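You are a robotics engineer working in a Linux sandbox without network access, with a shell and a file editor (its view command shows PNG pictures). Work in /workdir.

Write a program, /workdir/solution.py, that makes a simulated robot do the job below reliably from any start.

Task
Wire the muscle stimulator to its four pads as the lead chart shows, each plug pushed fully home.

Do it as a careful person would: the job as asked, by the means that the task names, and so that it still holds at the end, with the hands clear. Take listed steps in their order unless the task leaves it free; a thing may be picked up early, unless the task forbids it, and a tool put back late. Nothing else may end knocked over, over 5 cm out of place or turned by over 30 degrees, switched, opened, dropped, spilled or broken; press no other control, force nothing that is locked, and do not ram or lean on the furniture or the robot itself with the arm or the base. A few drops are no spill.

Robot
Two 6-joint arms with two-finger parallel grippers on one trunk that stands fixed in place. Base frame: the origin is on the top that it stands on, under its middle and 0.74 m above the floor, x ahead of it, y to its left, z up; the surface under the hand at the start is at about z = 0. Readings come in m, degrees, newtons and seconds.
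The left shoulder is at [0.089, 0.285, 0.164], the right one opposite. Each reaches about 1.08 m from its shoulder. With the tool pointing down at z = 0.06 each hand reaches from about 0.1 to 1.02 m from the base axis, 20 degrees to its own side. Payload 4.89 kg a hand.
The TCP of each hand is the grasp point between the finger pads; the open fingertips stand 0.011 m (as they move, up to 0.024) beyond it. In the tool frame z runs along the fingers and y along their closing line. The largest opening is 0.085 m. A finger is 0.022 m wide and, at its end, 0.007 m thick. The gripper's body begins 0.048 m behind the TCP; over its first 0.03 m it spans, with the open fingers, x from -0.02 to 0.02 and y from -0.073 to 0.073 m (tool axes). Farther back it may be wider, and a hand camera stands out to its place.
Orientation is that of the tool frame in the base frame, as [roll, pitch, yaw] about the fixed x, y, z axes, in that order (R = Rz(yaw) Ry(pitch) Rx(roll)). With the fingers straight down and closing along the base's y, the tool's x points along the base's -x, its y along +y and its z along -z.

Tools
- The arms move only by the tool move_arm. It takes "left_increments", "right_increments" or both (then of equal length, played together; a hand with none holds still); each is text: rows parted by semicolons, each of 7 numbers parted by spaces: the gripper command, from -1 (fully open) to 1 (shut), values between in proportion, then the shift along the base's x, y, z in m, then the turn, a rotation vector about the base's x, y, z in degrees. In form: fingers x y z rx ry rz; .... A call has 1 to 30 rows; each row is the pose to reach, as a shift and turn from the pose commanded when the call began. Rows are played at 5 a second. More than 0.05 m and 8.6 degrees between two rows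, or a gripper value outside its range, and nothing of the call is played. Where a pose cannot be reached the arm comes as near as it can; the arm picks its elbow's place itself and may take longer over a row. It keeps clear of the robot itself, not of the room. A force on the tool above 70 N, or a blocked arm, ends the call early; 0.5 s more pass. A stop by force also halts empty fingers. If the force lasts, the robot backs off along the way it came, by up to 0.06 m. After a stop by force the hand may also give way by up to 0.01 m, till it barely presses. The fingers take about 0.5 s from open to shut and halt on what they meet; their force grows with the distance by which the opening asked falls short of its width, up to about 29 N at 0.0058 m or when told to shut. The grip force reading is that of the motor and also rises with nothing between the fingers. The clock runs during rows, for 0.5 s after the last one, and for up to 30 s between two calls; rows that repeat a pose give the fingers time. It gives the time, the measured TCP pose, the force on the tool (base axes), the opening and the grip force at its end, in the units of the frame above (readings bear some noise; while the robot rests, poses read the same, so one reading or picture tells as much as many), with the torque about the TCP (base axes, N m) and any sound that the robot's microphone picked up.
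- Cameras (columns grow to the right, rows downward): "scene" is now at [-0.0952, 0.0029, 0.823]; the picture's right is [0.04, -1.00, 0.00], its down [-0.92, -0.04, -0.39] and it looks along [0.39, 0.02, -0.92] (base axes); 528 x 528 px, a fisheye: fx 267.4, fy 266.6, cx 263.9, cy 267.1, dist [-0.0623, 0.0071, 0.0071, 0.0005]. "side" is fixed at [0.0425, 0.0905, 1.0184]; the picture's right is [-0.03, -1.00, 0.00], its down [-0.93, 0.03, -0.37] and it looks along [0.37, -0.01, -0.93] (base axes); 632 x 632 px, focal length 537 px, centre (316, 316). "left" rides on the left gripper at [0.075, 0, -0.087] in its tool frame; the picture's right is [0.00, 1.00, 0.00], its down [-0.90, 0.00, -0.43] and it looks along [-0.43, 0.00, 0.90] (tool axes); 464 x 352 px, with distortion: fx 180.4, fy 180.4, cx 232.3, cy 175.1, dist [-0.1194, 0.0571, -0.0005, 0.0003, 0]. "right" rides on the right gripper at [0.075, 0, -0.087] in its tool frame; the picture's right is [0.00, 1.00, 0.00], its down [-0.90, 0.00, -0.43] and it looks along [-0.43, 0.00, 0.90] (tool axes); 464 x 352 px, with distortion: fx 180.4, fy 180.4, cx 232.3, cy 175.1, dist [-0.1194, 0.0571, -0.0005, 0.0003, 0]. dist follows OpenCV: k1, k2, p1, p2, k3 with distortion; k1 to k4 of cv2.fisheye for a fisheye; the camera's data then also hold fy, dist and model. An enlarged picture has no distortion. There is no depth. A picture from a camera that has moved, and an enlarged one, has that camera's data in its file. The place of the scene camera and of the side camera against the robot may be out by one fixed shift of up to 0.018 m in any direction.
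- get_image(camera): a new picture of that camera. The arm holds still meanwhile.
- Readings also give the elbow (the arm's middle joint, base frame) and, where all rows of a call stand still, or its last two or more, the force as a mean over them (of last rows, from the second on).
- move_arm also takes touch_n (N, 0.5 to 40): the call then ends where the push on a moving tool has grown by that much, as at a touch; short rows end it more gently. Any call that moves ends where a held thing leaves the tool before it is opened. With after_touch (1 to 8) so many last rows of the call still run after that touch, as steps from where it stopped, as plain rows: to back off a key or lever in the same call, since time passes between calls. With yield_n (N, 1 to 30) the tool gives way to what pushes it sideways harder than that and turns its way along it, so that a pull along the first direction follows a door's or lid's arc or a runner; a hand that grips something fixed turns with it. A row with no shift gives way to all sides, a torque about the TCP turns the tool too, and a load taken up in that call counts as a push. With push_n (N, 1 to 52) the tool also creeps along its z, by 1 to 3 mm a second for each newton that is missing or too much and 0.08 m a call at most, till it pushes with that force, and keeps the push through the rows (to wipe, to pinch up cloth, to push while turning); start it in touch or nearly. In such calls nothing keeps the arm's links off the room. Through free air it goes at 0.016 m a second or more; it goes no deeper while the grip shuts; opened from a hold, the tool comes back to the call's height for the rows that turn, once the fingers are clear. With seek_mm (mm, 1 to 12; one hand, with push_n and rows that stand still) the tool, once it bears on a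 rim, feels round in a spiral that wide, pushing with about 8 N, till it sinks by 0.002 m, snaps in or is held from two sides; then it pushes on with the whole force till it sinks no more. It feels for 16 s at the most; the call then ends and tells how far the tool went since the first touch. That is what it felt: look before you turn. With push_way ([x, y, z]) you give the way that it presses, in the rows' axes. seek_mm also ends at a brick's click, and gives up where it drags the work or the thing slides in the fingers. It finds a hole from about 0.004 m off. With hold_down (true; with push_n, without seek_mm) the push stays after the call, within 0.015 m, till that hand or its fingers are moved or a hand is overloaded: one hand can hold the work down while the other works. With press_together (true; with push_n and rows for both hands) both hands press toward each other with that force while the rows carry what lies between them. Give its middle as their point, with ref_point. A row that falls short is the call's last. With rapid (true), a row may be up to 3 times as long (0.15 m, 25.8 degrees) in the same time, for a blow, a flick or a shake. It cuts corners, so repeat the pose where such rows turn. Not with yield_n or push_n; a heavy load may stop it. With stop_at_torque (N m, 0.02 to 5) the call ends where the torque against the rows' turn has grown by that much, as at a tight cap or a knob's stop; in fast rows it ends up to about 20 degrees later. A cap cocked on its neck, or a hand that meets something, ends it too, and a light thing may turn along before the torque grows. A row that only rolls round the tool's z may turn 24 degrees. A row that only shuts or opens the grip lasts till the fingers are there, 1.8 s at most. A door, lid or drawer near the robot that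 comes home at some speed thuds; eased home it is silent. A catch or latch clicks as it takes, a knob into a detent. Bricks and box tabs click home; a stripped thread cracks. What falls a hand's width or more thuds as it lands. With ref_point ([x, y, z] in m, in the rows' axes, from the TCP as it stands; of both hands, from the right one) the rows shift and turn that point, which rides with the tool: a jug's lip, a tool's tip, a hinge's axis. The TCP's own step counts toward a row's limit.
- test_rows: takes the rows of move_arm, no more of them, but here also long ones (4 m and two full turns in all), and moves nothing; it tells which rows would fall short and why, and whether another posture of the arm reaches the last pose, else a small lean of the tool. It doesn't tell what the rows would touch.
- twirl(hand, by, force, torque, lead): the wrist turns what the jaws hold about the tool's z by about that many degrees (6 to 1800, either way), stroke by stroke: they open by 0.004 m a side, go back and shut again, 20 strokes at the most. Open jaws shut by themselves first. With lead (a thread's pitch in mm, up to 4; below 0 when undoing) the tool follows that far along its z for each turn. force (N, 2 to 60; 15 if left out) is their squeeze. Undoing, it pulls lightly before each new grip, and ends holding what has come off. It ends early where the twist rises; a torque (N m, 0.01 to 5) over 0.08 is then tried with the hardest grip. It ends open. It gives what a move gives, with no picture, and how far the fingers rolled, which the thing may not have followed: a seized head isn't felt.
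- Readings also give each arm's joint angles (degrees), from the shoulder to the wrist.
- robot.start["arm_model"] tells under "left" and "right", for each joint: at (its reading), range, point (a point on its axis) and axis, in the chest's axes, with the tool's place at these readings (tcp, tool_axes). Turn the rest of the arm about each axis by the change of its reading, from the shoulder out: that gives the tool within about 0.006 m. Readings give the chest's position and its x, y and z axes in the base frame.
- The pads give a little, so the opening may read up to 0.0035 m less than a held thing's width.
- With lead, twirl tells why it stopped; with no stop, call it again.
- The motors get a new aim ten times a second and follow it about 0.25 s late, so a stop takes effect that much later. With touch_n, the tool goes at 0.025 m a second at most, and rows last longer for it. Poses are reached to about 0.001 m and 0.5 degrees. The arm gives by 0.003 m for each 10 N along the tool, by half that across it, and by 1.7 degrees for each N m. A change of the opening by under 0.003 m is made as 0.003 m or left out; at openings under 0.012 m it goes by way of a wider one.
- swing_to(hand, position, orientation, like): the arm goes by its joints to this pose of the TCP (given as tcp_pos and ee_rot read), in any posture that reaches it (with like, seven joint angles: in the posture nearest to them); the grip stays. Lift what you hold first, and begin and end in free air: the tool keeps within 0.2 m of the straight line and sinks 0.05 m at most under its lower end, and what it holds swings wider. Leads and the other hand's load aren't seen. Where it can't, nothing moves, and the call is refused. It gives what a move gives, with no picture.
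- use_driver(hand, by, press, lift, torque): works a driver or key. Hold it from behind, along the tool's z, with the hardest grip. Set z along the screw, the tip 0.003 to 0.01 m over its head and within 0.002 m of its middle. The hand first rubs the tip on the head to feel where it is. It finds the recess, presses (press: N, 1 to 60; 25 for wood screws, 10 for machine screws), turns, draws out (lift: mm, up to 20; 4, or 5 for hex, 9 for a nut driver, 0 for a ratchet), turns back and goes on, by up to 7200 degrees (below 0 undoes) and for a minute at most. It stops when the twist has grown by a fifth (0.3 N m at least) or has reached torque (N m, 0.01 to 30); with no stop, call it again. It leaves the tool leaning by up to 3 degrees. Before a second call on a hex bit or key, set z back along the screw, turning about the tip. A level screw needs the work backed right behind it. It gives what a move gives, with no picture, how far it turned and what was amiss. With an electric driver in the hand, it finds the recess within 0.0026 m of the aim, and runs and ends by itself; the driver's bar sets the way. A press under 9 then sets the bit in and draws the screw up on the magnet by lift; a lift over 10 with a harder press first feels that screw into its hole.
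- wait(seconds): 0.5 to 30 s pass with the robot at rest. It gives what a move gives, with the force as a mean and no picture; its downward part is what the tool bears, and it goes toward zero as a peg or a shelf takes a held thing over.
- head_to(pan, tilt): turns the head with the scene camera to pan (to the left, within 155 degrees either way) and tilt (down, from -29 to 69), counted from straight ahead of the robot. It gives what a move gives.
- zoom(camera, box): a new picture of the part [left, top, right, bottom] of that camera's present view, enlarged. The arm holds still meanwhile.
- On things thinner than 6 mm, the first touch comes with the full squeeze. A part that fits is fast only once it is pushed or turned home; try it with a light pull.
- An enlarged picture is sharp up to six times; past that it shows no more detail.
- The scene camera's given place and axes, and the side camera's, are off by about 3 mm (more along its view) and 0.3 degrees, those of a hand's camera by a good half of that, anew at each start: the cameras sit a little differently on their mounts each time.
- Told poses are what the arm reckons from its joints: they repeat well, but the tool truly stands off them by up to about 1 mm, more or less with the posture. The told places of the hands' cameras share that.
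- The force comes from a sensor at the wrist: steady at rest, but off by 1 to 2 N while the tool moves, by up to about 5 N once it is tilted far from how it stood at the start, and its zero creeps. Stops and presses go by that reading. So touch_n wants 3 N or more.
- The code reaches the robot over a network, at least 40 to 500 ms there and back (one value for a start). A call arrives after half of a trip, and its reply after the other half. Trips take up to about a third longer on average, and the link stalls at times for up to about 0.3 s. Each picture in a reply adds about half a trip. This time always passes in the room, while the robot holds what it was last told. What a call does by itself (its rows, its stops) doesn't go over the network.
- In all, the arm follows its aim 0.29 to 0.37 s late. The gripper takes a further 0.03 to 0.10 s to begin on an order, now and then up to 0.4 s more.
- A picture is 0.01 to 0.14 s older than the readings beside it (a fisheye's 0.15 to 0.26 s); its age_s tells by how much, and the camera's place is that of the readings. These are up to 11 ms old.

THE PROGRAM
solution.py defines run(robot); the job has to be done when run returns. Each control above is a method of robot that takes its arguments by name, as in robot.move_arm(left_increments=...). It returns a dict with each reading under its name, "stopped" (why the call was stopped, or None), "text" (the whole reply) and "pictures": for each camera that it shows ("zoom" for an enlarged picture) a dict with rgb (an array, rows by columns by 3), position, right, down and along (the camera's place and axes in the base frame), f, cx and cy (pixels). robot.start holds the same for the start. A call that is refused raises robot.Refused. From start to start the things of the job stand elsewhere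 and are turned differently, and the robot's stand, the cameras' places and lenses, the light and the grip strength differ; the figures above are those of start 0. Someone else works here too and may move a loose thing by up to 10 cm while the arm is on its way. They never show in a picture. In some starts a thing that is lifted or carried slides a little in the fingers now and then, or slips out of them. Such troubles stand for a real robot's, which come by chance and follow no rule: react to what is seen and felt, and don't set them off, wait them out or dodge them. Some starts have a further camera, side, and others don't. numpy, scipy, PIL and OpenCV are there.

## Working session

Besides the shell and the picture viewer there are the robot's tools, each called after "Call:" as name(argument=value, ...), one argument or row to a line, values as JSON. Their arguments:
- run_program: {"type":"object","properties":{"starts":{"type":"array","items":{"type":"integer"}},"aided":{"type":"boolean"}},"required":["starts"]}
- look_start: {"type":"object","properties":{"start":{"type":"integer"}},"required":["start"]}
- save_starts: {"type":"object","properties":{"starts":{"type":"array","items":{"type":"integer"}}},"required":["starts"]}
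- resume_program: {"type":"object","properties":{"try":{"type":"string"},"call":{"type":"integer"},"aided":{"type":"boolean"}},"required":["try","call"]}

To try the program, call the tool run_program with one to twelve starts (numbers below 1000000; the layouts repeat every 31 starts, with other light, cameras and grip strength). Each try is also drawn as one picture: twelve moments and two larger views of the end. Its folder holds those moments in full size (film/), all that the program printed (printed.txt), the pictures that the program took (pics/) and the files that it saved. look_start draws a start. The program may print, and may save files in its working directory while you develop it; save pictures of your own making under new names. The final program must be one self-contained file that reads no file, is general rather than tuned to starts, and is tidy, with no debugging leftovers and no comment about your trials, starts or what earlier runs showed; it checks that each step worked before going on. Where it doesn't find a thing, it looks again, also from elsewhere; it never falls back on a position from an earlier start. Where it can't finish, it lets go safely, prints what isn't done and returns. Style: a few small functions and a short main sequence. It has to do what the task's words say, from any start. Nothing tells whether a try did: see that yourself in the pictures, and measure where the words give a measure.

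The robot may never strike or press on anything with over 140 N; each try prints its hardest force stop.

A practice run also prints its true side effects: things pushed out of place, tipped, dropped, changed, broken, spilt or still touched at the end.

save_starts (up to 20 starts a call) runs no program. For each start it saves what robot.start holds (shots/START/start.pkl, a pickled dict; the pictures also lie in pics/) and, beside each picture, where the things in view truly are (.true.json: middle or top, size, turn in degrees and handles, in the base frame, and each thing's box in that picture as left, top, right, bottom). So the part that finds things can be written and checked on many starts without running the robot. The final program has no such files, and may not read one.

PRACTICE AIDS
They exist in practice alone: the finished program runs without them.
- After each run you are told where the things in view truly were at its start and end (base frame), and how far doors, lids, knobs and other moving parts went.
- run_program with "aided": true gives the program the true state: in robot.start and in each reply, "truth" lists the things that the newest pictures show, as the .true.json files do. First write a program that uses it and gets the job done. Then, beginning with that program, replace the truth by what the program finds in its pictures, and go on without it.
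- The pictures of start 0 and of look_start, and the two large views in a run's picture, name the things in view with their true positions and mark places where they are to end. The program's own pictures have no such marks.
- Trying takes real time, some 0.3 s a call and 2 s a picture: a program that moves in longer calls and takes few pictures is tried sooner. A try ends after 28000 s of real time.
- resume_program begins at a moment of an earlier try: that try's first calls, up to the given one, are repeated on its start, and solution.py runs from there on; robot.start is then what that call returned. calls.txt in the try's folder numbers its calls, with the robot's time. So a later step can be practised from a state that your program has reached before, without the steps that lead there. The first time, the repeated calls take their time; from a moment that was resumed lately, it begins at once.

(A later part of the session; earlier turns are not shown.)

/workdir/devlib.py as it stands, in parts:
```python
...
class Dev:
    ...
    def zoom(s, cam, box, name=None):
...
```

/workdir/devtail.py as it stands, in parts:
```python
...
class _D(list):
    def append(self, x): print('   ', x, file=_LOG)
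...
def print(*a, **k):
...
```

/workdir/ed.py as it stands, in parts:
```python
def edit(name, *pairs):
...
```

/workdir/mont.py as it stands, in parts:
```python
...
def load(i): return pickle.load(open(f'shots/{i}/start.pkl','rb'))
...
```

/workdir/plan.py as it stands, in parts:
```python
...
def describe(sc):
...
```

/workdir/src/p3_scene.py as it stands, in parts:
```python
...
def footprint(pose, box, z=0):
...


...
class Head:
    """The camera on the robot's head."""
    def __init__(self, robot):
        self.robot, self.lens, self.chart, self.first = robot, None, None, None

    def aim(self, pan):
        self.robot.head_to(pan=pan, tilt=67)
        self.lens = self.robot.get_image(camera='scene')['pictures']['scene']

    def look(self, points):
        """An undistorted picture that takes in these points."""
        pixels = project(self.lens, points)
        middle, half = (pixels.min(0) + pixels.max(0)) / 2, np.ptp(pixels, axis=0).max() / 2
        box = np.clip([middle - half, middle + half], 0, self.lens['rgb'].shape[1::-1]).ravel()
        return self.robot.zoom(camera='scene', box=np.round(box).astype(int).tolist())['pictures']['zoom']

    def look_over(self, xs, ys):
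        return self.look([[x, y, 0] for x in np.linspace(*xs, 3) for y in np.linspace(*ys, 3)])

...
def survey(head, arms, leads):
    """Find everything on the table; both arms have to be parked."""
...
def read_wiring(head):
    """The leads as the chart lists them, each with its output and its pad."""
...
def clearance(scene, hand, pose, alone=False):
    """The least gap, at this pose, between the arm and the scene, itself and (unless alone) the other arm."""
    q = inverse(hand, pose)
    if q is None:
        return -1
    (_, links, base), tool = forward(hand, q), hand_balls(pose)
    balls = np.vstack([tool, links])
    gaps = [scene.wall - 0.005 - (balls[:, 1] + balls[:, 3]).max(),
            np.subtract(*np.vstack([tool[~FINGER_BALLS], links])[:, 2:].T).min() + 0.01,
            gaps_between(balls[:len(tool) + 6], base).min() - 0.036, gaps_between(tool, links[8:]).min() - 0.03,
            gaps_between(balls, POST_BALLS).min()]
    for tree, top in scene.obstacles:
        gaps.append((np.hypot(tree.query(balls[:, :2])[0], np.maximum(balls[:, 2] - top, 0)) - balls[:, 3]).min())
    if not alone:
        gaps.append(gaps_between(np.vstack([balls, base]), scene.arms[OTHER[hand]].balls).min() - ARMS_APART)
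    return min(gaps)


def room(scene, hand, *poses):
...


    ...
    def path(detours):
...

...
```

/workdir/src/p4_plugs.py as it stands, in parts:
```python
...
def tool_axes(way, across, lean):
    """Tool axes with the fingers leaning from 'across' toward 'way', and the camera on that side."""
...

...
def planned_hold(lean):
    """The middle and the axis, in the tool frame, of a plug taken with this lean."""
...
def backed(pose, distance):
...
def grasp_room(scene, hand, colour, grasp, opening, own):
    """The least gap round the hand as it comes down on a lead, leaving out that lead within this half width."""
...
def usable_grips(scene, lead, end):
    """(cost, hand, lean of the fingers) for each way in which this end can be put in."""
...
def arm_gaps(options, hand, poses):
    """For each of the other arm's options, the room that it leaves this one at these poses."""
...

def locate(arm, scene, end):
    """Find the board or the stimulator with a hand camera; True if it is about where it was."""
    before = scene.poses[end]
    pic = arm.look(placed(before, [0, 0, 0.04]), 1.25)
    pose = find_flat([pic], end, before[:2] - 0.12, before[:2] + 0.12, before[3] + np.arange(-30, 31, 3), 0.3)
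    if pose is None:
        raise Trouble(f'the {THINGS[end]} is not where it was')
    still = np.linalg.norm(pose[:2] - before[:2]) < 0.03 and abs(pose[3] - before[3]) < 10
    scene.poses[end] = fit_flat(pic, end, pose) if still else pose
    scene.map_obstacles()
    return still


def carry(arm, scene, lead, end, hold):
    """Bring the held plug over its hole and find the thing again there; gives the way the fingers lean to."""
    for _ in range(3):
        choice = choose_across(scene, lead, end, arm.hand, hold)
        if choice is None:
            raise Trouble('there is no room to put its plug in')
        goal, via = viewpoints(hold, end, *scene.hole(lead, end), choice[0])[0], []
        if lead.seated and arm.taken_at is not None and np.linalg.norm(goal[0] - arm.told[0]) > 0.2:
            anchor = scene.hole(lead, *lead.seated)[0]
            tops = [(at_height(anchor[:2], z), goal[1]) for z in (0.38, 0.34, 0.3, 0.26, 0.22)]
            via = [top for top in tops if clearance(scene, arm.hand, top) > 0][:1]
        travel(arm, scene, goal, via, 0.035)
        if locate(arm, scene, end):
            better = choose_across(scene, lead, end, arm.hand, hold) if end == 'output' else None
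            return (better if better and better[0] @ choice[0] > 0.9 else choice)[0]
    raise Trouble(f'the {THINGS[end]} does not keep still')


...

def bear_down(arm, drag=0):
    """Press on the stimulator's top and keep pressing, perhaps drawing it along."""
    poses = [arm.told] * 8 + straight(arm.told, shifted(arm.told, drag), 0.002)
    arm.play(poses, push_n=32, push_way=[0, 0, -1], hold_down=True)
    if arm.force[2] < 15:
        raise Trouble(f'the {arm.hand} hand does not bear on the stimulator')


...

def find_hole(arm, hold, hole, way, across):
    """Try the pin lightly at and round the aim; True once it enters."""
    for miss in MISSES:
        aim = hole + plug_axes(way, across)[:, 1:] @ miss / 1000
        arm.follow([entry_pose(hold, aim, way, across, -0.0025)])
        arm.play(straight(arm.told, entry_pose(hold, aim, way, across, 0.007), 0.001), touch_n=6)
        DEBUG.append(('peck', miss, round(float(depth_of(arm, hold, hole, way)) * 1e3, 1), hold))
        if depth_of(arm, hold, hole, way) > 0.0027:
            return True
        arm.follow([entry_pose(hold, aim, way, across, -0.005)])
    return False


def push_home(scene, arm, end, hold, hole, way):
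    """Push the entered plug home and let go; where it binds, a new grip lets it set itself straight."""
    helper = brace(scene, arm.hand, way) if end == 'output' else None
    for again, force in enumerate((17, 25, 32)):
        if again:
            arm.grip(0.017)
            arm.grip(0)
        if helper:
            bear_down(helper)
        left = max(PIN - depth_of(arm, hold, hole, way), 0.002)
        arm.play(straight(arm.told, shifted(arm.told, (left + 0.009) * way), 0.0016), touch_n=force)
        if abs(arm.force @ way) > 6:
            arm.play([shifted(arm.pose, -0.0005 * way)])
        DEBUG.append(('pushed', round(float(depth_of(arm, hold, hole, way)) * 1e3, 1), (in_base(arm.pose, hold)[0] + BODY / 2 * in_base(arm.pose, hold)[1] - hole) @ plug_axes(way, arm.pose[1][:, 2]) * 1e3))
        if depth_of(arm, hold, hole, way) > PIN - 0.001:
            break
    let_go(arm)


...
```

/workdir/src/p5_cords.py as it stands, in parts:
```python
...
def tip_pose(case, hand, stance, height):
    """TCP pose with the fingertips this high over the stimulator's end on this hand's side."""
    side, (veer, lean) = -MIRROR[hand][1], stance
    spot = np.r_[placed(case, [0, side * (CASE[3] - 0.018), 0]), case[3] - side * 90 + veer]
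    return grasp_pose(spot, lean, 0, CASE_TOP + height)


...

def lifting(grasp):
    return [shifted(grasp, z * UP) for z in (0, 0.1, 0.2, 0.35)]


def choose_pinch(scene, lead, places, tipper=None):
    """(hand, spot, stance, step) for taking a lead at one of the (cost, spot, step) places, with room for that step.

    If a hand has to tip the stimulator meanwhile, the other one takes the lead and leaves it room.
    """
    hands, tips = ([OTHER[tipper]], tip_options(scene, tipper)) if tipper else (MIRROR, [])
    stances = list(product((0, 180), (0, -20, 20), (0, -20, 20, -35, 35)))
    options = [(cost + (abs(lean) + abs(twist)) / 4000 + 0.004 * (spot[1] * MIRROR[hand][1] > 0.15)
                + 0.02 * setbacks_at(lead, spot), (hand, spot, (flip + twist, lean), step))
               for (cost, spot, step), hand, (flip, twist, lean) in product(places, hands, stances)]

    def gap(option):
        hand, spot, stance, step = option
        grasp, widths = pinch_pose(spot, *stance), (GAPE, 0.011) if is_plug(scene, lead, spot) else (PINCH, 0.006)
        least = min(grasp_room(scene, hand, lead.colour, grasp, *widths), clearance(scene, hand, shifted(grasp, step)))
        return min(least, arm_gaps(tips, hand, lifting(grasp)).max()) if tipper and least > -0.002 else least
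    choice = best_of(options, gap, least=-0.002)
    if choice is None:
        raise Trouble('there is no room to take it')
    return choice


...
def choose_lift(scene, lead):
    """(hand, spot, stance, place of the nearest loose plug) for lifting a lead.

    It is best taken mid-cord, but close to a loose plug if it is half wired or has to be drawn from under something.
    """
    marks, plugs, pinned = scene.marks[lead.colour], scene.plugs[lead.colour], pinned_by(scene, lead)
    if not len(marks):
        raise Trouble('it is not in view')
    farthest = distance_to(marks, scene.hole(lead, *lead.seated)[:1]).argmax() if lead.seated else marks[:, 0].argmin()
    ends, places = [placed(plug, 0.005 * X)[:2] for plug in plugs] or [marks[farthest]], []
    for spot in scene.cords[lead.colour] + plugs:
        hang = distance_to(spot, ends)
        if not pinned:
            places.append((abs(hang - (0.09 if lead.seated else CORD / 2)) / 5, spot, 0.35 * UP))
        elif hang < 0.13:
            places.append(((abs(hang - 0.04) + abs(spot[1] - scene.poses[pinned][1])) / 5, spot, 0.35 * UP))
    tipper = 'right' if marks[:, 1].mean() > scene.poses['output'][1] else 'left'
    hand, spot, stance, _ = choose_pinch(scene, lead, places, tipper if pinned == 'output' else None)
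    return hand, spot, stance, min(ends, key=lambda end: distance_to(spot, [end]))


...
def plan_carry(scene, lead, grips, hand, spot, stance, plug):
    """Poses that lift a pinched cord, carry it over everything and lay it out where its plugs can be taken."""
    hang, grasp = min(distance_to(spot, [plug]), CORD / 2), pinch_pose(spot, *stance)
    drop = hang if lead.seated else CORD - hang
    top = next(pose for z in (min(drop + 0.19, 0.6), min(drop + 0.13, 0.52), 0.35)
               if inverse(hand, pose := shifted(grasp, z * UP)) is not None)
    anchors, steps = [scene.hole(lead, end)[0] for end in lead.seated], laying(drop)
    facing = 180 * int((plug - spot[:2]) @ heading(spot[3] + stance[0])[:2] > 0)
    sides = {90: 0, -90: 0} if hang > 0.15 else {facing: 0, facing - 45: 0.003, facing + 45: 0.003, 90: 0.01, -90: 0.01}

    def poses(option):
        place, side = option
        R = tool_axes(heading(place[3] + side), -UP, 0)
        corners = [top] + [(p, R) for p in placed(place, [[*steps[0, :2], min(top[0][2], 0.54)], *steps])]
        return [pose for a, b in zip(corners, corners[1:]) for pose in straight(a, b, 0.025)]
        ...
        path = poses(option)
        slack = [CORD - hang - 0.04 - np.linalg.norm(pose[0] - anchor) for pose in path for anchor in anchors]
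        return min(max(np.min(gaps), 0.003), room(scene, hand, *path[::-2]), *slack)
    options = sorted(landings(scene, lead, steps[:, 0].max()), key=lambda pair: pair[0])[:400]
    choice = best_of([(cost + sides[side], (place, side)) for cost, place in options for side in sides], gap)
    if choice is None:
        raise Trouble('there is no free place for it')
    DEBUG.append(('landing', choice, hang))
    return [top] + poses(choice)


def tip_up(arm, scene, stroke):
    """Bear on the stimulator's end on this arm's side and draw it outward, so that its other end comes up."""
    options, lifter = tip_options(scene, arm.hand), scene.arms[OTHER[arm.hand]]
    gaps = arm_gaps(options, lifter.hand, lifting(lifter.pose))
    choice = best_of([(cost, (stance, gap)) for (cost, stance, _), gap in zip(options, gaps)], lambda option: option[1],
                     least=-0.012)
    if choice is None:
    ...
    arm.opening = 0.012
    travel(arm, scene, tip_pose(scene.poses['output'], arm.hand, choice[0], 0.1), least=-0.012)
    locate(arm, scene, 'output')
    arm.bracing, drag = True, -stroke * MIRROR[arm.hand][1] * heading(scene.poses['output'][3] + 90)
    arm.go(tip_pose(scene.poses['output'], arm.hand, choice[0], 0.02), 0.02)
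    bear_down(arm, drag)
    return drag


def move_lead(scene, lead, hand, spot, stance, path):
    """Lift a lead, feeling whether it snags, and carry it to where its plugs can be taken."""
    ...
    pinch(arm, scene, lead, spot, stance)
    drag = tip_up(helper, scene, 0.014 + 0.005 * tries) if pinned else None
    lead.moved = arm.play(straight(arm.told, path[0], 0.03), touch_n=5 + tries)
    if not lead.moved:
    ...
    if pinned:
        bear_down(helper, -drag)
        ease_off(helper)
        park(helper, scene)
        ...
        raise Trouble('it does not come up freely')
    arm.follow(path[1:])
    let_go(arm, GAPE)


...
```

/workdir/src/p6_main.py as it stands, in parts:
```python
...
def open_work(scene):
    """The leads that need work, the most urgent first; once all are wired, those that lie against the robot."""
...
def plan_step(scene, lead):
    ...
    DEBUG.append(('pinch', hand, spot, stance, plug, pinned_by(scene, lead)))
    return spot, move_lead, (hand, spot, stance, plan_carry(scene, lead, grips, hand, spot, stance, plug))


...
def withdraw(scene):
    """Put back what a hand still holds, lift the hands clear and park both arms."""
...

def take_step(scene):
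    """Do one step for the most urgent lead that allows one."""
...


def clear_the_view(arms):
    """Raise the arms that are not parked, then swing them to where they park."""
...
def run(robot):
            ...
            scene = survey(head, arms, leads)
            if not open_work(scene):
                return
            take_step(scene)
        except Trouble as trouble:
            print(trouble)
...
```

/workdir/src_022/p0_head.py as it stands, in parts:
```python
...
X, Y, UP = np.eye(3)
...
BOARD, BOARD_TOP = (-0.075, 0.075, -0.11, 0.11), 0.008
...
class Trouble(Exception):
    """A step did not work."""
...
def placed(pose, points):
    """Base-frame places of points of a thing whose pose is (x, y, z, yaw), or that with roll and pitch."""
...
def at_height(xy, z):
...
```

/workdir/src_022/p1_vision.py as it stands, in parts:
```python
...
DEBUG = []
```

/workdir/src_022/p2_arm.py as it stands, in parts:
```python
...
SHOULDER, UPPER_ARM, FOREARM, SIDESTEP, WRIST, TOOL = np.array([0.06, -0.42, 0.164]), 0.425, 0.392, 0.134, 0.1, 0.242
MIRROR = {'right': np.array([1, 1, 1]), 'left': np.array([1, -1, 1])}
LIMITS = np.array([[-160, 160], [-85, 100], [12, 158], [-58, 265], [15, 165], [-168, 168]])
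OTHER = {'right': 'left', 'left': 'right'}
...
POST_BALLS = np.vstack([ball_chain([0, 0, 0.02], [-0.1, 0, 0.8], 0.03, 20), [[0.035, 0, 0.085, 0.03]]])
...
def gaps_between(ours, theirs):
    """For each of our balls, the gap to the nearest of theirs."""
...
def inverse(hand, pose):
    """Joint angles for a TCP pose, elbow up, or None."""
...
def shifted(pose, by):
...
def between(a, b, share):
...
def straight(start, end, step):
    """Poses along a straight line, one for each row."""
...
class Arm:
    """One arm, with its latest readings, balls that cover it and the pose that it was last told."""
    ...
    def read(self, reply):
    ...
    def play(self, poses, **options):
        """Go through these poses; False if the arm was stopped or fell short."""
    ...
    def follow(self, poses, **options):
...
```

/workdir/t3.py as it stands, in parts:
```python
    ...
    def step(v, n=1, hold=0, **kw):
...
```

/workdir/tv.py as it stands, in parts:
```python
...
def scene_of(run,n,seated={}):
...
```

View /workdir/start0/pics/000_side.png

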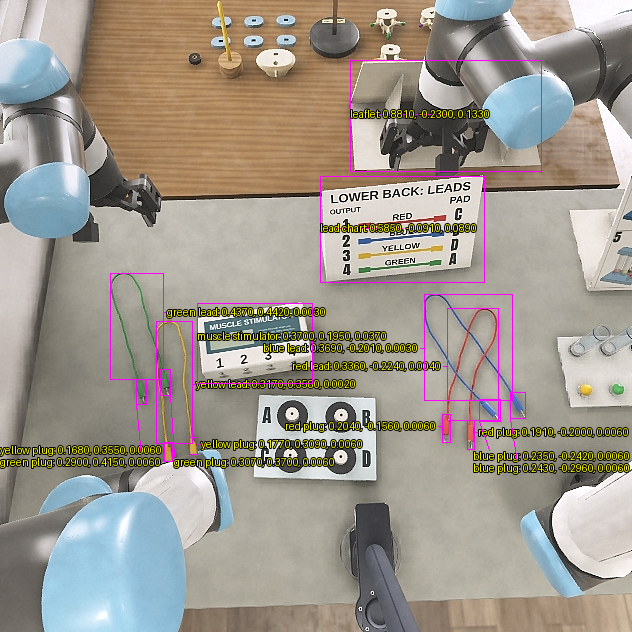

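```bash
cd /workdir && cat /tmp/b.py; cat tv.py; ls shots; python - <<'E'
import json,glob
for s in (2,6,7,10,11,14,17):
    for f in glob.glob(f'shots/{s}/pics/*scene.true.json'):
        d=json.load(open(f)); d=d if isinstance(d,list) else d.get('things',d)
        print(s,[(t['name'],t.get('centre'),t.get('yaw')) for t in d if 'plug' not in t['name'] and 'lead' not in t['name']])
E
```

```text
import sys; sys.path.insert(0,'/workdir')
from tv1 import *
np.set_printoptions(precision=1)
def err(pics,T):
    sc=survey(FakeHead(pics,chartpic(pics)),fake_arms(),mkleads()); E=[]
    for c in HUES:
        tp=np.array([t['centre'] for t in T if t['name']==c+' plug'])
        for p in sc.plugs[c]:
            if len(tp):
                k=np.linalg.norm(tp[:,:2]-p[:2],axis=1).argmin(); d=p[:2]-tp[k,:2]
                if np.linalg.norm(d)<0.035: E.append(d)
    st=[t for t in T if 'stim' in t['name']]
    return sc,np.array(E)*1e3,(sc.poses['output'][:2]-st[0]['centre'][:2])*1e3 if st else None
import glob
for run in sys.argv[1:]:
    zs=[Z(run,k) for k in range(1,9)]; T=[t for z in zs for t in z['truth'] or []]
    pics=[z['pic'] for z in zs[5:8]]; sc,E,S=err(pics,T)
    b=[t for t in T if t['name']=='pad board']
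    if not b: print(run,'no board'); continue
    f=fit_flat(zs[4]['pic'],'pad',sc.poses['pad']); sh=np.r_[b[0]['centre'][:2],0]-f[:3]
    _,E2,S2=err([dict(p,position=p['position']+sh) for p in pics],T)
    print(run,'shift',sh*1e3,'before',E.mean(0),np.linalg.norm(E,axis=1).max().round(1),S,'after',E2.mean(0),np.linalg.norm(E2,axis=1).max().round(1),S2,flush=True)
import pickle,time,glob
exec(''.join(open(f).read() for f in sorted(glob.glob('src/p[0-8]*.py'))))
np.set_printoptions(precision=1,suppress=True,linewidth=200)
def P(run,n): return pickle.load(open(f'runs/{run}/{n}.pkl','rb'))
def survey_data(i):
    D=[P(f'012_start{i}',f's{k}') for k in (0,1,2,3)]; T={}
    for d in D:
        for t in d['truth']: T[(t['name'],tuple(t['centre']))]=t
    return [d['pic'] for d in D[1:]],list(T.values())
def show(ims,cols,name='v/m.png'):
    ims=[np.uint8(np.clip(i,0,255)) for i in ims]; ims=[np.dstack([i]*3) if i.ndim==2 else i for i in ims]
    H=max(i.shape[0] for i in ims);W=max(i.shape[1] for i in ims)
    ims=[cv2.copyMakeBorder(i,0,H-i.shape[0]+2,0,W-i.shape[1]+2,0) for i in ims]
    while len(ims)%cols: ims.append(ims[0]*0)
    cv2.imwrite(name,np.vstack([np.hstack(ims[i:i+cols]) for i in range(0,len(ims),cols)])[...,::-1])
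def vis(V): return np.exp(V)*150-12
def Z(run,n): return P(run,f'z{n:03d}')
def scene_of(run,n,seated={}):
    from tv1 import FakeHead,mkleads
    leads=mkleads()
    for l in leads: l.seated={e:None for e in seated.get(l.colour,())}; l.gaps={e:0 for e in l.seated}
    chart=[z for z in (Z(run,k) for k in range(1,6)) if z['who'].startswith('look<look_at_chart')][-1]['pic']
    pics=[Z(run,n+k)['pic'] for k in range(3)]
    return survey(FakeHead(pics,chart),fake_arms(),leads),pics
def gaps(scene,hand,pose):
    q=inverse(hand,pose)
    if q is None: return None
    (_, links, base), tool = forward(hand, q), hand_balls(pose); balls = np.vstack([tool, links])
    g=[scene.wall - 0.005 - (balls[:, 1] + balls[:, 3]).max(), np.subtract(*np.vstack([tool[~FINGER_BALLS], links])[:, 2:].T).min() + 0.01]
    for tree, top in scene.obstacles: g.append((np.hypot(tree.query(balls[:, :2])[0], np.maximum(balls[:, 2] - top, 0)) - balls[:, 3]).min())
    for ours, theirs, kept in ((balls[:len(tool) + 6], base, 0.036), (tool, links[-9:], 0.03),(tool, links[8:14], 0.03), (balls, scene.arms[OTHER[hand]].balls, 0.028),(balls,POST_BALLS,0)):
        g.append((cdist(ours[:, :3], theirs[:, :3]) - ours[:, 3:] - theirs[:, 3]).min() - kept)
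    return np.round(q).astype(int).tolist(),np.round(np.array(g)*1e3).astype(int).tolist()
def tcp(z,h='right'): return np.array(z['read'][h+'_tcp_pos']),Rotation.from_euler('xyz',z['read'][h+'_ee_rot'],degrees=True).as_matrix()

class FakeArm(Arm):
    def __init__(s,hand): s.hand=hand; s.taken_at=None; s.opening=GAPE; s.force=np.zeros(3); s.rows=0; s.set(forward(hand,PARK)[0])
    def set(s,pose): s.pose=s.told=pose; s.q=inverse(s.hand,pose); s.balls=arm_balls(s.hand,s.q)
    def play(s,poses,**o):
        s.rows+=len(poses); s.set(poses[-1]); s.force=np.array([0,0,o.get('push_n',0.)]); return True
def fake_arms(): return {h:FakeArm(h) for h in MIRROR}
check_seats=lambda *a: None
0
1
10
11
12
13
14
15
16
17
18
19
2
20
3
4
5
6
7
8
9
2 [('muscle stimulator', [0.346, 0.495, 0.038], -92.0), ('clear tube', [0.295, -0.125, 0.064], 180.0), ('clear tube', [0.295, -0.185, 0.064], 180.0)]
6 [('clear tube', [0.295, -0.125, 0.064], 180.0), ('clear tube', [0.295, -0.185, 0.064], 180.0), ('pad board', [0.243, 0.255, 0.014], -87.0)]
7 [('clear tube', [0.345, -0.225, 0.064], 180.0), ('pad board', [0.229, 0.149, 0.014], -94.0), ('clear tube', [0.345, -0.285, 0.064], 180.0)]
10 [('muscle stimulator', [0.371, 0.191, 0.038], -96.0), ('pad board', [0.207, -0.01, 0.014], -91.0)]
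11 [('muscle stimulator', [0.336, 0.394, 0.038], -89.0), ('clear tube', [0.345, -0.225, 0.064], 180.0), ('pad board', [0.261, 0.154, 0.014], -94.0)]
14 [('clear tube', [0.345, -0.175, 0.064], 180.0), ('pad board', [0.272, 0.195, 0.014], -87.0), ('muscle stimulator', [0.332, 0.441, 0.038], -88.0)]
17 [('clear tube', [0.345, -0.175, 0.064], 180.0), ('pad board', [0.295, 0.204, 0.015], -88.0), ('clear tube', [0.345, -0.235, 0.064], 180.0)]
```

```bash
cd /workdir && python - <<'E'
s=open('/tmp/b.py').read()
s=s.replace("T=[t for z in zs for t in z['truth'] or []]","T=[t for z in zs for t in z['truth'] or []]; import json; d=json.load(open(f'shots/{run.split(\"start\")[1]}/pics/000_scene.true.json')); T+= [t for t in (d if isinstance(d,list) else d['things']) if 'plug' not in t['name']]")
open('/tmp/b.py','w').write(s)
E
python /tmp/b.py 022_start6 022_start7 023_start10 023_start11 023_start14 022_start17
```

```text
022_start6 shift [-7.6  1.8 -6.1] before [12.8  0.7] 15.6 None after [ 3.1 -0.4] 5.0 None
022_start7 shift [  7.    0.3 -15.5] before [2.3 2.4] 12.2 None after [2.9 0.6] 4.1 None
023_start10 shift [  1.9   1.6 -14.9] before [ 7.3 -1.4] 12.8 [7. 1.] after [ 3.2 -0.5] 4.1 [-1. -1.]
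023_start11 shift [  2.3   3.3 -11.8] before [5.8 1. ] 9.9 [6. 4.] after [3.7 0.4] 4.5 [2. 0.]
023_start14 shift [ -4.2  -0.4 -15.9] before [11.2  4.6] 17.8 [16. 11.] after [1.3 1. ] 3.2 [ 2. -1.]
022_start17 shift [  2.7  -2.2 -13.1] before [4.9 8. ] 17.0 None after [2.7 0.5] 4.5 None
```

```bash
cd /workdir && cp -r src src_023 && python - <<'E'
from ed import *
edit('p2_arm.py',("[12, 158]","[12, 163]"))
edit('p3_scene.py',
("""        self.robot, self.lens, self.chart, self.first = robot, None, None, None

    def aim(self, pan):
        self.robot.head_to(pan=pan, tilt=67)
        self.lens = self.robot.get_image(camera='scene')['pictures']['scene']
""","""        self.robot, self.lens, self.chart, self.first = robot, None, None, None
        self.shift, self.calibrated = np.zeros(3), False

    def corrected(self, pic):
        return dict(pic, position=pic['position'] + self.shift)

    def correct(self, shift):
        \"\"\"Take the camera to stand off its told place by this shift, and forget what was surveyed before.\"\"\"
        self.shift, self.first = shift, None
        self.lens, self.chart = self.corrected(self.lens), self.corrected(self.chart)

    def aim(self, pan):
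        self.robot.head_to(pan=pan, tilt=67)
        self.lens = self.corrected(self.robot.get_image(camera='scene')['pictures']['scene'])
"""),
("        return self.robot.zoom(camera='scene', box=np.round(box).astype(int).tolist())['pictures']['zoom']",
 "        return self.corrected(self.robot.zoom(camera='scene', box=np.round(box).astype(int).tolist())['pictures']['zoom'])"),
("gaps_between(balls, POST_BALLS).min()]","gaps_between(balls, POST_BALLS).min(), (LIMITS[2, 1] - 4 - q[2]) / 500]"))
edit('p4_plugs.py',
('''def locate(arm, scene, end):
    """Find the board or the stimulator with a hand camera; True if it is about where it was."""
    before = scene.poses[end]
    pic = arm.look(placed(before, [0, 0, 0.04]), 1.25)
''','''def locate(scene, end, pic):
    """Find the board or the stimulator again in a picture; True if it is about where it was."""
    before = scene.poses[end]
'''),
("        if locate(arm, scene, end):","        if locate(scene, end, arm.look(placed(scene.poses[end], 0.04 * UP), 1.25)):"))
between('p4_plugs.py','def bear_down','def find_hole','''def bear_down(arm, force):
    """Press on the stimulator's top and keep pressing."""
    arm.play([arm.told] * 8, push_n=force, push_way=[0, 0, -1], hold_down=True)
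    if arm.force[2] < force / 2:
        raise Trouble(f'the {arm.hand} hand does not bear on the stimulator')


def ease_off(arm):
    """Take the hand off the stimulator; the arm has given way by as much as it pressed."""
    arm.play(straight(arm.told, shifted(arm.told, (0.0006 * max(arm.force[2], 0) + 0.004) * UP), 0.01))
    arm.play(straight(arm.told, backed(arm.told, 0.06), 0.03))
    arm.bracing = False


''')
edit('p4_plugs.py',("bear_down(helper)","bear_down(helper, 32)"))
edit('p5_cords.py',
("CASE[3] - 0.018","CASE[3] - 0.012"),
('''def lifting(grasp):
    return [shifted(grasp, z * UP) for z in (0, 0.1, 0.2, 0.35)]
''','''def lifting(hand, grasp, height=0.35):
    """Poses that draw the fingers back from a pinch, then raise them upright and clear of the arm's own base."""
    clear, top, base = backed(grasp, 0.09), at_height(grasp[0][:2], height), SHOULDER * MIRROR[hand]
    top[0] = max(top[0], base[0] + np.sqrt(max(0.27 ** 2 - (top[1] - base[1]) ** 2, 0)))
    upright = tool_axes(np.cross(UP, grasp[1][:, 1]), -UP, 0)
    return straight(grasp, clear, 0.03) + straight(clear, (top, upright), 0.03)
'''),
('''with room for that step.

    If a hand''','''with room for that step.

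    With no step, the lead is to be lifted. If a hand'''),
('''        least = min(grasp_room(scene, hand, lead.colour, grasp, *widths), clearance(scene, hand, shifted(grasp, step)))
        return min(least, arm_gaps(tips, hand, lifting(grasp)).max()) if tipper and least > -0.002 else least
''','''        least = grasp_room(scene, hand, lead.colour, grasp, *widths)
        if least <= -0.002:
            return least
        onward = lifting(hand, grasp)[::-3] if step is None else [shifted(grasp, step)]
        return min(least, room(scene, hand, *onward), arm_gaps(tips, hand, [grasp, *onward]).max() if tipper else 1)
'''),
("CORD / 2)) / 5, spot, 0.35 * UP))","CORD / 2)) / 5, spot, None))"),
("scene.poses[pinned][1])) / 5, spot, 0.35 * UP))","scene.poses[pinned][1])) / 5, spot, None))"),
('''"""Poses that lift a pinched cord, carry it over everything and lay it out where its plugs can be taken."""''',
 '''"""How high to lift a pinched cord, and poses that then carry it and lay it out where its plugs can be taken."""'''),
('''    top = next(pose for z in (min(drop + 0.19, 0.6), min(drop + 0.13, 0.52), 0.35)
               if inverse(hand, pose := shifted(grasp, z * UP)) is not None)
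''','''    tops = [lifting(hand, grasp, z)[-1] for z in (min(drop + 0.21, 0.62), min(drop + 0.15, 0.54), 0.35)]
    top = next((pose for pose in tops if clearance(scene, hand, pose) > 0), tops[-1])
'''),
("    return [top] + poses(choice)","    return top[0][2], poses(choice)"),
("lifting(lifter.pose))","[lifter.pose, *lifting(lifter.hand, lifter.pose)[::-3]])"),
("    locate(arm, scene, 'output')\n","    locate(scene, 'output', arm.look(placed(scene.poses['output'], 0.04 * UP), 1.25))\n"),
("    bear_down(arm, drag)\n","    bear_down(arm, 50)\n    arm.play(straight(arm.told, shifted(arm.told, drag), 0.002))\n"),
("def move_lead(scene, lead, hand, spot, stance, path):","def move_lead(scene, lead, hand, spot, stance, height, path):"),
("0.014 + 0.005 * tries","0.017 + 0.003 * tries"),
("    lead.moved = arm.play(straight(arm.told, path[0], 0.03), touch_n=5 + tries)","    lead.moved = arm.play(lifting(hand, arm.told, height), touch_n=5 + tries)"),
("        bear_down(helper, -drag)\n","        helper.play(straight(helper.told, shifted(helper.told, -0.8 * drag), 0.002))\n"),
("    arm.follow(path[1:])\n","    arm.follow(straight(arm.told, path[0], 0.025) + path[1:])\n"))
edit('p6_main.py',
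("(hand, spot, stance, plan_carry(","(hand, spot, stance, *plan_carry("),
('''def take_step(scene):''','''def calibrate(head, scene):
    """Correct the head camera's place by where a hand camera sees the board."""
    head.calibrated, lead = True, scene.leads[0]
    _, hand, lean = min(usable_grips(scene, lead, 'pad'))
    try:
        carry(scene.arms[hand], scene, lead, 'pad', planned_hold(lean))
    finally:
        withdraw(scene)
    board = scene.poses['pad']
    if locate(scene, 'pad', head.look(footprint(board, 1.25 * np.array(BOARD)))):
        head.correct(at_height(board[:2], 0) - scene.poses['pad'][:3])
        DEBUG.append(('shift', head.shift))


def take_step(scene):'''),
('''            if not open_work(scene):
                return
            take_step(scene)
''','''            if not head.calibrated:
                calibrate(head, scene)
            elif open_work(scene):
                take_step(scene)
            else:
                return
'''))
E
cat > t8.py <<'E'


def trial(robot):
    global lifting
    arms, head, leads = {hand: Arm(robot, hand) for hand in MIRROR}, Head(robot), []
    head.aim(0)
    old = tip_up

    def spy(arm, *a):
        drag = old(arm, *a)
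        out = robot.zoom(camera=arm.hand, box=[0, 0, 464, 352])
        print('tipped', [t for t in out.get('truth', []) if 'stim' in t['name']])
        return drag
    globals()['tip_up'] = spy
    for _ in range(4):
        clear_the_view(arms)
        leads = leads or read_wiring(head)
        scene = survey(head, arms, leads)
        print([(l.colour, l.letter, l.pad) for l in leads], scene.poses)
        if any(l.moved for l in leads):
            return
        take_step(scene) if head.calibrated else calibrate(head, scene)
E
./build.sh t8.py; cat plan.py sw.py
```

```text
from tv1 import *
def describe(sc):
    print('  ',sc.poses['pad'][[0,1,3]].round(2).tolist(),sc.poses['output'][[0,1,3]].round(2).tolist(),'order',[l.colour[0] for l in open_work(sc)])
    sl=plan_slide(sc)
    if sl: print('   slide',sl[0],round(sl[2],3),np.round(sl[1][1][:,2],2).tolist(),round(room(sc,sl[0],sl[1]),3))
    for l in sc.leads:
        t0=time.time(); sc.arms=fake_arms(); o=f'pinned({pinned_by(sc,l)}) ' if pinned_by(sc,l) else ''; l.setbacks=[sc.poses['output'][:2]]
        try:
            DEBUG.clear(); pl,act,args=plan_step(sc,l); o+=act.__name__+' '
            if act is move_lead: o+=f'{args[0]} {args[1][:2].round(2).tolist()} {args[2]} hang {DEBUG[1][2]:.2f} land {DEBUG[1][1][0][[0,1,3]].round(2).tolist()} {DEBUG[1][1][1]}'
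            else: o+=f'{args[1]} lean {args[2]}'
        except Trouble as t: o+=str(t)
        print('  ',l.colour[:3],o,f'{time.time()-t0:.1f}s',flush=True)
if __name__=='__main__':
  ims=[]
  for i in map(int,sys.argv[1:]):
    pics,T=survey_data(i); ch=chartpic(pics)
    sc=survey(FakeHead(pics,ch),fake_arms(),mkleads()); print('start',i); ims.append(draw(sc,pics)); describe(sc)
  show(ims,2,f'v/p{sys.argv[1]}.png')
from tv1 import *
def synth(x,y,yaw,bx=0.27):
    sc=Scene(np.array([-0.095,0,0.82]),fake_arms(),mkleads(),{'pad':np.array([bx,y-0.24,0,0.]),'output':np.array([x,y,0,yaw])},y+0.42)
    sc.clutter=footprint(np.array([x+0.19,y-0.19,0,0.]),(-0.064,0.1,-0.15,0.15))[::4,:2]; sc.map_obstacles(); return sc
def hold_of(lean):
    R=tool_axes(X,-UP,lean); back=0.006 if lean>0 else 0.012
    drop=PLUG_RADIUS-0.0004-PAD_HALF*abs(np.sin(np.radians(lean)))
    return np.array([0,0,FINGERTIP-drop])+back*(X@R), X@R
def allballs(hand,pose):
    q=inverse(hand,pose); return np.vstack([hand_balls(pose),*forward(hand,q)[1:]])
def braces(sc,hand):
    case=sc.poses['output']; out=[]
    for v,side,lean,yaw in product((-0.07,0,0.07),range(-120,121,30),(15,35,55),(-90,0,90,180)):
        spot=placed(case,[0.03,v,CASE_TOP+0.015]); R=turn(heading(side+90),lean)@tool_axes(heading(yaw),-UP,0); pose=(spot-FINGERTIP*R[:,2],R)
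        if clearance(sc,hand,pose)>0 and stretch(hand,pose)<0.97: out.append(((v,side,lean,yaw),allballs(hand,pose)))
    return out
if __name__=='__main__':
  for y in (0.2,0.35,0.4,0.45,0.5,0.55):
    for x in (0.30,0.34,0.38):
        sc=synth(x,y,0.); line=f'{x} {y} '
        for hand in ('right','left'):
            B=braces(sc,OTHER[hand]); BB=np.array([b for _,b in B]); line+=f' | {hand[0]} '
            for l in sc.leads[::3]:
                h,w=sc.hole(l,'output'); best=(-99,0,0,None)
                for lean,roll in product((7,-5,-12),range(-50,51,10)):
                    pose=entry_pose(hold_of(lean),h,w,turn(w,roll)@-UP,0.008); g=clearance(sc,hand,pose)
                    if g<-0.008 or stretch(hand,pose)>0.98 or not len(B): continue
                    b=allballs(hand,pose); d=(cdist(BB.reshape(-1,4)[:,:3],b[:,:3])-BB.reshape(-1,4)[:,3:]-b[:,3]).reshape(len(B),-1).min(1)-0.028
                    s=min(d.max(),0.03,g+0.03)-abs(lean-7)/5000-abs(roll)/20000
                    if s*1e3>best[0]: best=(s*1e3,lean,roll,B[d.argmax()][0][:3])
                line+=f'{best[0]:4.0f} {best[1]:3d} {best[2]:3d} {str(best[3]).replace(" ",""):16s}'
        print(line)
```

```bash
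cd /workdir && cat > /tmp/c.py <<'E'
import sys; sys.path.insert(0,'/workdir')
from plan import *
for run in sys.argv[1:]:
    sc,pics=scene_of(run,6); print(run); describe(sc)
E
python /tmp/c.py 023_start2 023_start14 > /tmp/c1.txt 2>&1 & python /tmp/c.py 023_start10 023_start11 > /tmp/c2.txt 2>&1; wait; cat /tmp/c1.txt /tmp/c2.txt
```

```text
023_start2
   [0.3, 0.26, 6.0] [0.36, 0.5, -3.0] order ['g', 'r', 'b', 'y']
   red pinned(pad) move_lead right [0.15, 0.18] (0, 0) hang 0.04 land [0.14, 0.08, 0.0] 0 1.1s
   blu move_lead left [0.5, -0.0] (0, 35) hang 0.25 land [0.3, 0.04, -30.0] 90 2.7s
   yel move_lead left [0.53, 0.69] (0, 0) hang 0.25 land [0.14, 0.02, 0.0] -90 2.5s
   gre pinned(output) move_lead left [0.22, 0.62] (0, 20) hang 0.04 land [0.14, 0.02, 0.0] 180 5.2s
023_start14
   [0.28, 0.2, 3.0] [0.35, 0.45, 3.0] order ['g', 'r', 'y', 'b']
   red pinned(pad) move_lead right [0.16, 0.15] (0, 0) hang 0.04 land [0.12, 0.14, -75.0] 0 1.2s
   blu plug_in right lean 48 0.5s
   yel pinned(output) move_lead left [0.18, 0.64] (0, -35) hang 0.07 land [0.12, -0.06, -90.0] 180 1.5s
   gre pinned(output) move_lead left [0.24, 0.49] (20, 20) hang 0.06 land [0.14, -0.04, 15.0] 180 1.9s
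023_start10
   [0.21, -0.01, 0.0] [0.38, 0.19, -6.0] order ['g', 'r', 'b', 'y']
   red plug_in right lean 48 1.1s
   blu plug_in right lean 48 0.5s
   yel move_lead left [0.48, 0.34] (180, 0) hang 0.25 land [0.16, -0.22, 15.0] 90 0.7s
   gre pinned(output) move_lead left [0.19, 0.26] (180, 35) hang 0.07 land [0.24, -0.22, 30.0] 180 0.8s
023_start11
   [0.26, 0.15, -3.0] [0.34, 0.4, 0.0] order ['g', 'r', 'b', 'y']
   red plug_in left lean 48 1.1s
   blu move_lead right [0.59, -0.17] (0, 0) hang 0.25 land [0.12, -0.16, 90.0] 90 4.2s
   yel move_lead left [0.55, 0.61] (0, 0) hang 0.24 land [0.12, 0.24, -90.0] 90 1.1s
   gre pinned(output) move_lead left [0.24, 0.43] (0, 20) hang 0.05 land [0.42, 0.12, -105.0] 180 1.9s
```

Call:
run_program(
  starts=[2,11,14,10],
  aided=true,
)

```text
start 2: the program ran to its end; ended at 178 s after 66 calls; force stops 0; side effects: none; picture: runs/024_start2/film.png
truly, at the start (base frame, m): red lead middle [0.241, 0.224, 0.002]; red plug middle [0.113, 0.149, 0.006], turned -50.0 degrees; red plug middle [0.142, 0.113, 0.006], turned -51.0 degrees; blue lead middle [0.389, 0.022, 0.002]; blue plug middle [0.242, 0.045, 0.006], turned -90.0 degrees; blue plug middle [0.242, -0.001, 0.006], turned -90.0 degrees; yellow lead middle [0.429, 0.727, 0.002]; yellow plug middle [0.289, 0.779, 0.006], turned -101.0 degrees; yellow plug middle [0.28, 0.734, 0.006], turned -101.0 degrees; green lead middle [0.319, 0.622, 0.002]; green plug middle [0.175, 0.662, 0.006], turned -96.0 degrees; green plug middle [0.17, 0.616, 0.006], turned -96.0 degrees; muscle stimulator middle [0.346, 0.495, 0.038], turned -92.0 degrees; clear tube middle [0.295, -0.125, 0.064], turned 180.0 degrees; lead chart middle [0.529, 0.222,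 0.089], turned -88.0 degrees; clear tube middle [0.295, -0.185, 0.064], turned 180.0 degrees
truly, at the end (base frame, m): red lead middle [0.241, 0.224, 0.002]; red plug middle [0.113, 0.149, 0.006], turned -50.0 degrees; red plug middle [0.142, 0.113, 0.006], turned -51.0 degrees; blue lead middle [0.389, 0.022, 0.002]; blue plug middle [0.242, 0.045, 0.006], turned -90.0 degrees; blue plug middle [0.242, -0.001, 0.006], turned -90.0 degrees; yellow lead middle [0.429, 0.727, 0.002]; yellow plug middle [0.289, 0.779, 0.006], turned -101.0 degrees; yellow plug middle [0.28, 0.734, 0.006], turned -101.0 degrees; green lead middle [0.317, 0.05, 0.005]; green plug middle [0.192, 0.132, 0.007], turned -111.0 degrees; green plug middle [0.163, -0.003, 0.01], turned -74.0 degrees
[('red', 'C', 2), ('blue', 'B', 1), ('yellow', 'D', 3), ('green', 'A', 0)] {'pad': array([0.3  , 0.256, 0.   , 6.   ]), 'output': array([ 0.356,  0.498,  0.   , -3.   ])}
[('red', 'C', 2), ('blue', 'B', 1), ('yellow', 'D', 3), ('green', 'A', 0)] {'pad': array([0.288, 0.252, 0.   , 6.   ]), 'output': array([ 0.344,  0.492,  0.   , -3.   ])}
[('red', 'C', 2), ('blue', 'B', 1), ('yellow', 'D', 3), ('green', 'A', 0)] {'pad': array([0.288, 0.252, 0.   , 6.   ]), 'output': array([ 0.362,  0.492,  0.   , -3.   ])}
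tipped [{'name': 'muscle stimulator', 'centre': [0.364, 0.494, 0.038], 'size': [0.2, 0.11, 0.074], 'yaw': -92.0, 'tilt': 0, 'foot_top_z': [0.0, 0.076]}]
[('red', 'C', 2), ('blue', 'B', 1), ('yellow', 'D', 3), ('green', 'A', 0)] {'pad': array([0.288, 0.252, 0.   , 6.   ]), 'output': array([ 0.362,  0.492,  0.   , -3.   ])}

start 11: the program ran to its end; ended at 151 s after 65 calls; force stops 0; side effects: none; picture: runs/024_start11/film.png
truly, at the start (base frame, m): red lead middle [0.328, -0.045, 0.002]; red plug middle [0.185, -0.004, 0.006], turned -97.0 degrees; red plug middle [0.179, -0.05, 0.006], turned -97.0 degrees; blue lead middle [0.486, -0.162, 0.002]; blue plug middle [0.35, -0.1, 0.006], turned -106.0 degrees; blue plug middle [0.338, -0.144, 0.006], turned -106.0 degrees; yellow lead middle [0.453, 0.624, 0.002]; yellow plug middle [0.329, 0.707, 0.006], turned -115.0 degrees; yellow plug middle [0.309, 0.665, 0.006], turned -115.0 degrees; green lead middle [0.34, 0.429, 0.002]; green plug middle [0.2, 0.481, 0.006], turned -102.0 degrees; green plug middle [0.191, 0.437, 0.006], turned -102.0 degrees; lead chart middle [0.575, 0.189, 0.089], turned -85.0 degrees; muscle stimulator middle [0.336, 0.394, 0.038], turned -89.0 degrees; clear tube middle [0.345, -0.225, 0.064], turned 180.0 degrees; pad board middle [0.261, 0.154, 0.014], turned -94.0 degrees
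truly, at the end (base frame, m): red lead middle [0.328, -0.045, 0.002]; red plug middle [0.185, -0.004, 0.006], turned -98.0 degrees; red plug middle [0.179, -0.05, 0.006], turned -97.0 degrees; blue lead middle [0.486, -0.162, 0.002]; blue plug middle [0.35, -0.1, 0.006], turned -106.0 degrees; blue plug middle [0.338, -0.144, 0.006], turned -106.0 degrees; yellow lead middle [0.453, 0.624, 0.002]; yellow plug middle [0.329, 0.707, 0.006], turned -115.0 degrees; yellow plug middle [0.309, 0.665, 0.006], turned -115.0 degrees; green lead middle [0.349, 0.026, 0.007]; green plug middle [0.379, 0.178, 0.006], turned -179.0 degrees; green plug middle [0.387, 0.134, 0.006], turned -173.0 degrees
[('red', 'C', 2), ('blue', 'B', 1), ('yellow', 'D', 3), ('green', 'A', 0)] {'pad': array([ 0.264,  0.154,  0.   , -3.   ]), 'output': array([0.342, 0.398, 0.   , 0.   ])}
[('red', 'C', 2), ('blue', 'B', 1), ('yellow', 'D', 3), ('green', 'A', 0)] {'pad': array([ 0.26 ,  0.156,  0.   , -3.   ]), 'output': array([0.336, 0.396, 0.   , 0.   ])}
[('red', 'C', 2), ('blue', 'B', 1), ('yellow', 'D', 3), ('green', 'A', 0)] {'pad': array([ 0.26 ,  0.156,  0.   , -3.   ]), 'output': array([0.36 , 0.396, 0.   , 0.   ])}
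tipped [{'name': 'muscle stimulator', 'centre': [0.358, 0.389, 0.046], 'size': [0.2, 0.11, 0.074], 'yaw': -90.0, 'tilt': 6, 'foot_top_z': [-0.001, 0.093]}]
[('red', 'C', 2), ('blue', 'B', 1), ('yellow', 'D', 3), ('green', 'A', 0)] {'pad': array([ 0.26 ,  0.156,  0.   , -3.   ]), 'output': array([0.358, 0.394, 0.   , 0.   ])}

start 14: the program ran to its end; ended at 127 s after 51 calls; force stops 0; side effects: none; picture: runs/024_start14/film.png
truly, at the start (base frame, m): red lead middle [0.239, 0.173, 0.013]; red plug middle [0.121, 0.124, 0.006], turned -58.0 degrees; red plug middle [0.146, 0.085, 0.006], turned -58.0 degrees; blue lead middle [0.401, -0.006, 0.002]; blue plug middle [0.253, -0.025, 0.006], turned -74.0 degrees; blue plug middle [0.266, -0.069, 0.006], turned -74.0 degrees; yellow lead middle [0.278, 0.602, 0.002]; yellow plug middle [0.151, 0.68, 0.006], turned -113.0 degrees; yellow plug middle [0.133, 0.637, 0.006], turned -113.0 degrees; green lead middle [0.289, 0.464, 0.002]; green plug middle [0.185, 0.571, 0.006], turned -127.0 degrees; green plug middle [0.158, 0.535, 0.006], turned -127.0 degrees; lead chart middle [0.487, 0.278, 0.089], turned -83.0 degrees; clear tube middle [0.345, -0.175, 0.064], turned 180.0 degrees; pad board middle [0.272, 0.195, 0.014], turned -87.0 degrees; muscle stimulator middle [0.332, 0.441, 0.038], turned -88.0 degrees
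truly, at the end (base frame, m): red lead middle [0.166, 0.174, 0.016]; red plug middle [0.094, 0.123, 0.006], turned 85.0 degrees; red plug middle [0.087, 0.051, 0.006], turned 134.0 degrees; blue lead middle [0.401, -0.006, 0.002]; blue plug middle [0.253, -0.025, 0.006], turned -74.0 degrees; blue plug middle [0.266, -0.069, 0.006], turned -74.0 degrees; yellow lead middle [0.278, 0.602, 0.002]; yellow plug middle [0.151, 0.68, 0.006], turned -113.0 degrees; green lead middle [0.289, 0.464, 0.002]; green plug middle [0.186, 0.572, 0.006], turned -127.0 degrees
[('red', 'C', 2), ('blue', 'B', 1), ('yellow', 'D', 3), ('green', 'A', 0)] {'pad': array([0.284, 0.2  , 0.   , 3.   ]), 'output': array([0.346, 0.452, 0.   , 3.   ])}
[('red', 'C', 2), ('blue', 'B', 1), ('yellow', 'D', 3), ('green', 'A', 0)] {'pad': array([0.272, 0.198, 0.   , 3.   ]), 'output': array([0.332, 0.442, 0.   , 3.   ])}
[('red', 'C', 2), ('blue', 'B', 1), ('yellow', 'D', 3), ('green', 'A', 0)] {'pad': array([0.272, 0.198, 0.   , 3.   ]), 'output': array([0.348, 0.444, 0.   , 3.   ])}
green lead: there is no room to take it
[('red', 'C', 2), ('blue', 'B', 1), ('yellow', 'D', 3), ('green', 'A', 0)] {'pad': array([0.272, 0.198, 0.   , 3.   ]), 'output': array([0.348, 0.444, 0.   , 3.   ])}

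start 10: the program ran to its end; ended at 208 s after 94 calls; force stops 0; side effects: none; picture: runs/024_start10/film.png
truly, at the start (base frame, m): red lead middle [0.502, -0.214, 0.002]; red plug middle [0.353, -0.201, 0.006], turned -86.0 degrees; red plug middle [0.357, -0.247, 0.006], turned -86.0 degrees; blue lead middle [0.463, -0.289, 0.002]; blue plug middle [0.313, -0.283, 0.006], turned -84.0 degrees; blue plug middle [0.319, -0.328, 0.006], turned -84.0 degrees; yellow lead middle [0.398, 0.402, 0.002]; yellow plug middle [0.28, 0.493, 0.006], turned -119.0 degrees; yellow plug middle [0.257, 0.453, 0.006], turned -119.0 degrees; green lead middle [0.268, 0.283, 0.002]; green plug middle [0.12, 0.299, 0.006], turned -87.0 degrees; green plug middle [0.122, 0.252, 0.006], turned -87.0 degrees; lead chart middle [0.578, 0.022, 0.089], turned -72.0 degrees; muscle stimulator middle [0.371, 0.191, 0.038], turned -96.0 degrees; pad board middle [0.207, -0.01, 0.014], turned -91.0 degrees
truly, at the end (base frame, m): red lead middle [0.502, -0.214, 0.002]; red plug middle [0.353, -0.201, 0.006], turned -86.0 degrees; red plug middle [0.357, -0.247, 0.006], turned -86.0 degrees; blue lead middle [0.463, -0.289, 0.002]; blue plug middle [0.313, -0.283, 0.006], turned -84.0 degrees; blue plug middle [0.319, -0.328, 0.006], turned -84.0 degrees; yellow lead middle [0.398, 0.402, 0.002]; yellow plug middle [0.28, 0.493, 0.006], turned -119.0 degrees; yellow plug middle [0.257, 0.453, 0.006], turned -119.0 degrees; green lead middle [0.267, 0.296, 0.005]; green plug middle [0.118, 0.298, 0.006], turned -87.0 degrees; green plug middle [0.15, 0.267, 0.006], turned -38.0 degrees
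[('red', 'C', 2), ('blue', 'B', 1), ('yellow', 'D', 3), ('green', 'A', 0)] {'pad': array([ 0.21 , -0.012,  0.   ,  0.   ]), 'output': array([ 0.378,  0.192,  0.   , -6.   ])}
[('red', 'C', 2), ('blue', 'B', 1), ('yellow', 'D', 3), ('green', 'A', 0)] {'pad': array([ 0.21 , -0.004,  0.   ,  0.   ]), 'output': array([ 0.374,  0.196,  0.   , -6.   ])}
tipped [{'name': 'muscle stimulator', 'centre': [0.371, 0.191, 0.038], 'size': [0.2, 0.11, 0.074], 'yaw': -96.0, 'tilt': 0, 'foot_top_z': [0.0, 0.076]}]
green lead: it does not come up freely
[('red', 'C', 2), ('blue', 'B', 1), ('yellow', 'D', 3), ('green', 'A', 0)] {'pad': array([ 0.21 , -0.004,  0.   ,  0.   ]), 'output': array([ 0.372,  0.196,  0.   , -6.   ])}
tipped [{'name': 'muscle stimulator', 'centre': [0.369, 0.19, 0.038], 'size': [0.2, 0.11, 0.074], 'yaw': -95.0, 'tilt': 0, 'foot_top_z': [0.0, 0.076]}]
green lead: it does not come up freely
[('red', 'C', 2), ('blue', 'B', 1), ('yellow', 'D', 3), ('green', 'A', 0)] {'pad': array([ 0.21 , -0.004,  0.   ,  0.   ]), 'output': array([ 0.37 ,  0.196,  0.   , -6.   ])}
tipped [{'name': 'muscle stimulator', 'centre': [0.368, 0.19, 0.038], 'size': [0.2, 0.11, 0.074], 'yaw': -94.0, 'tilt': 0, 'foot_top_z': [0.0, 0.076]}]
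green lead: it does not come up freely
```

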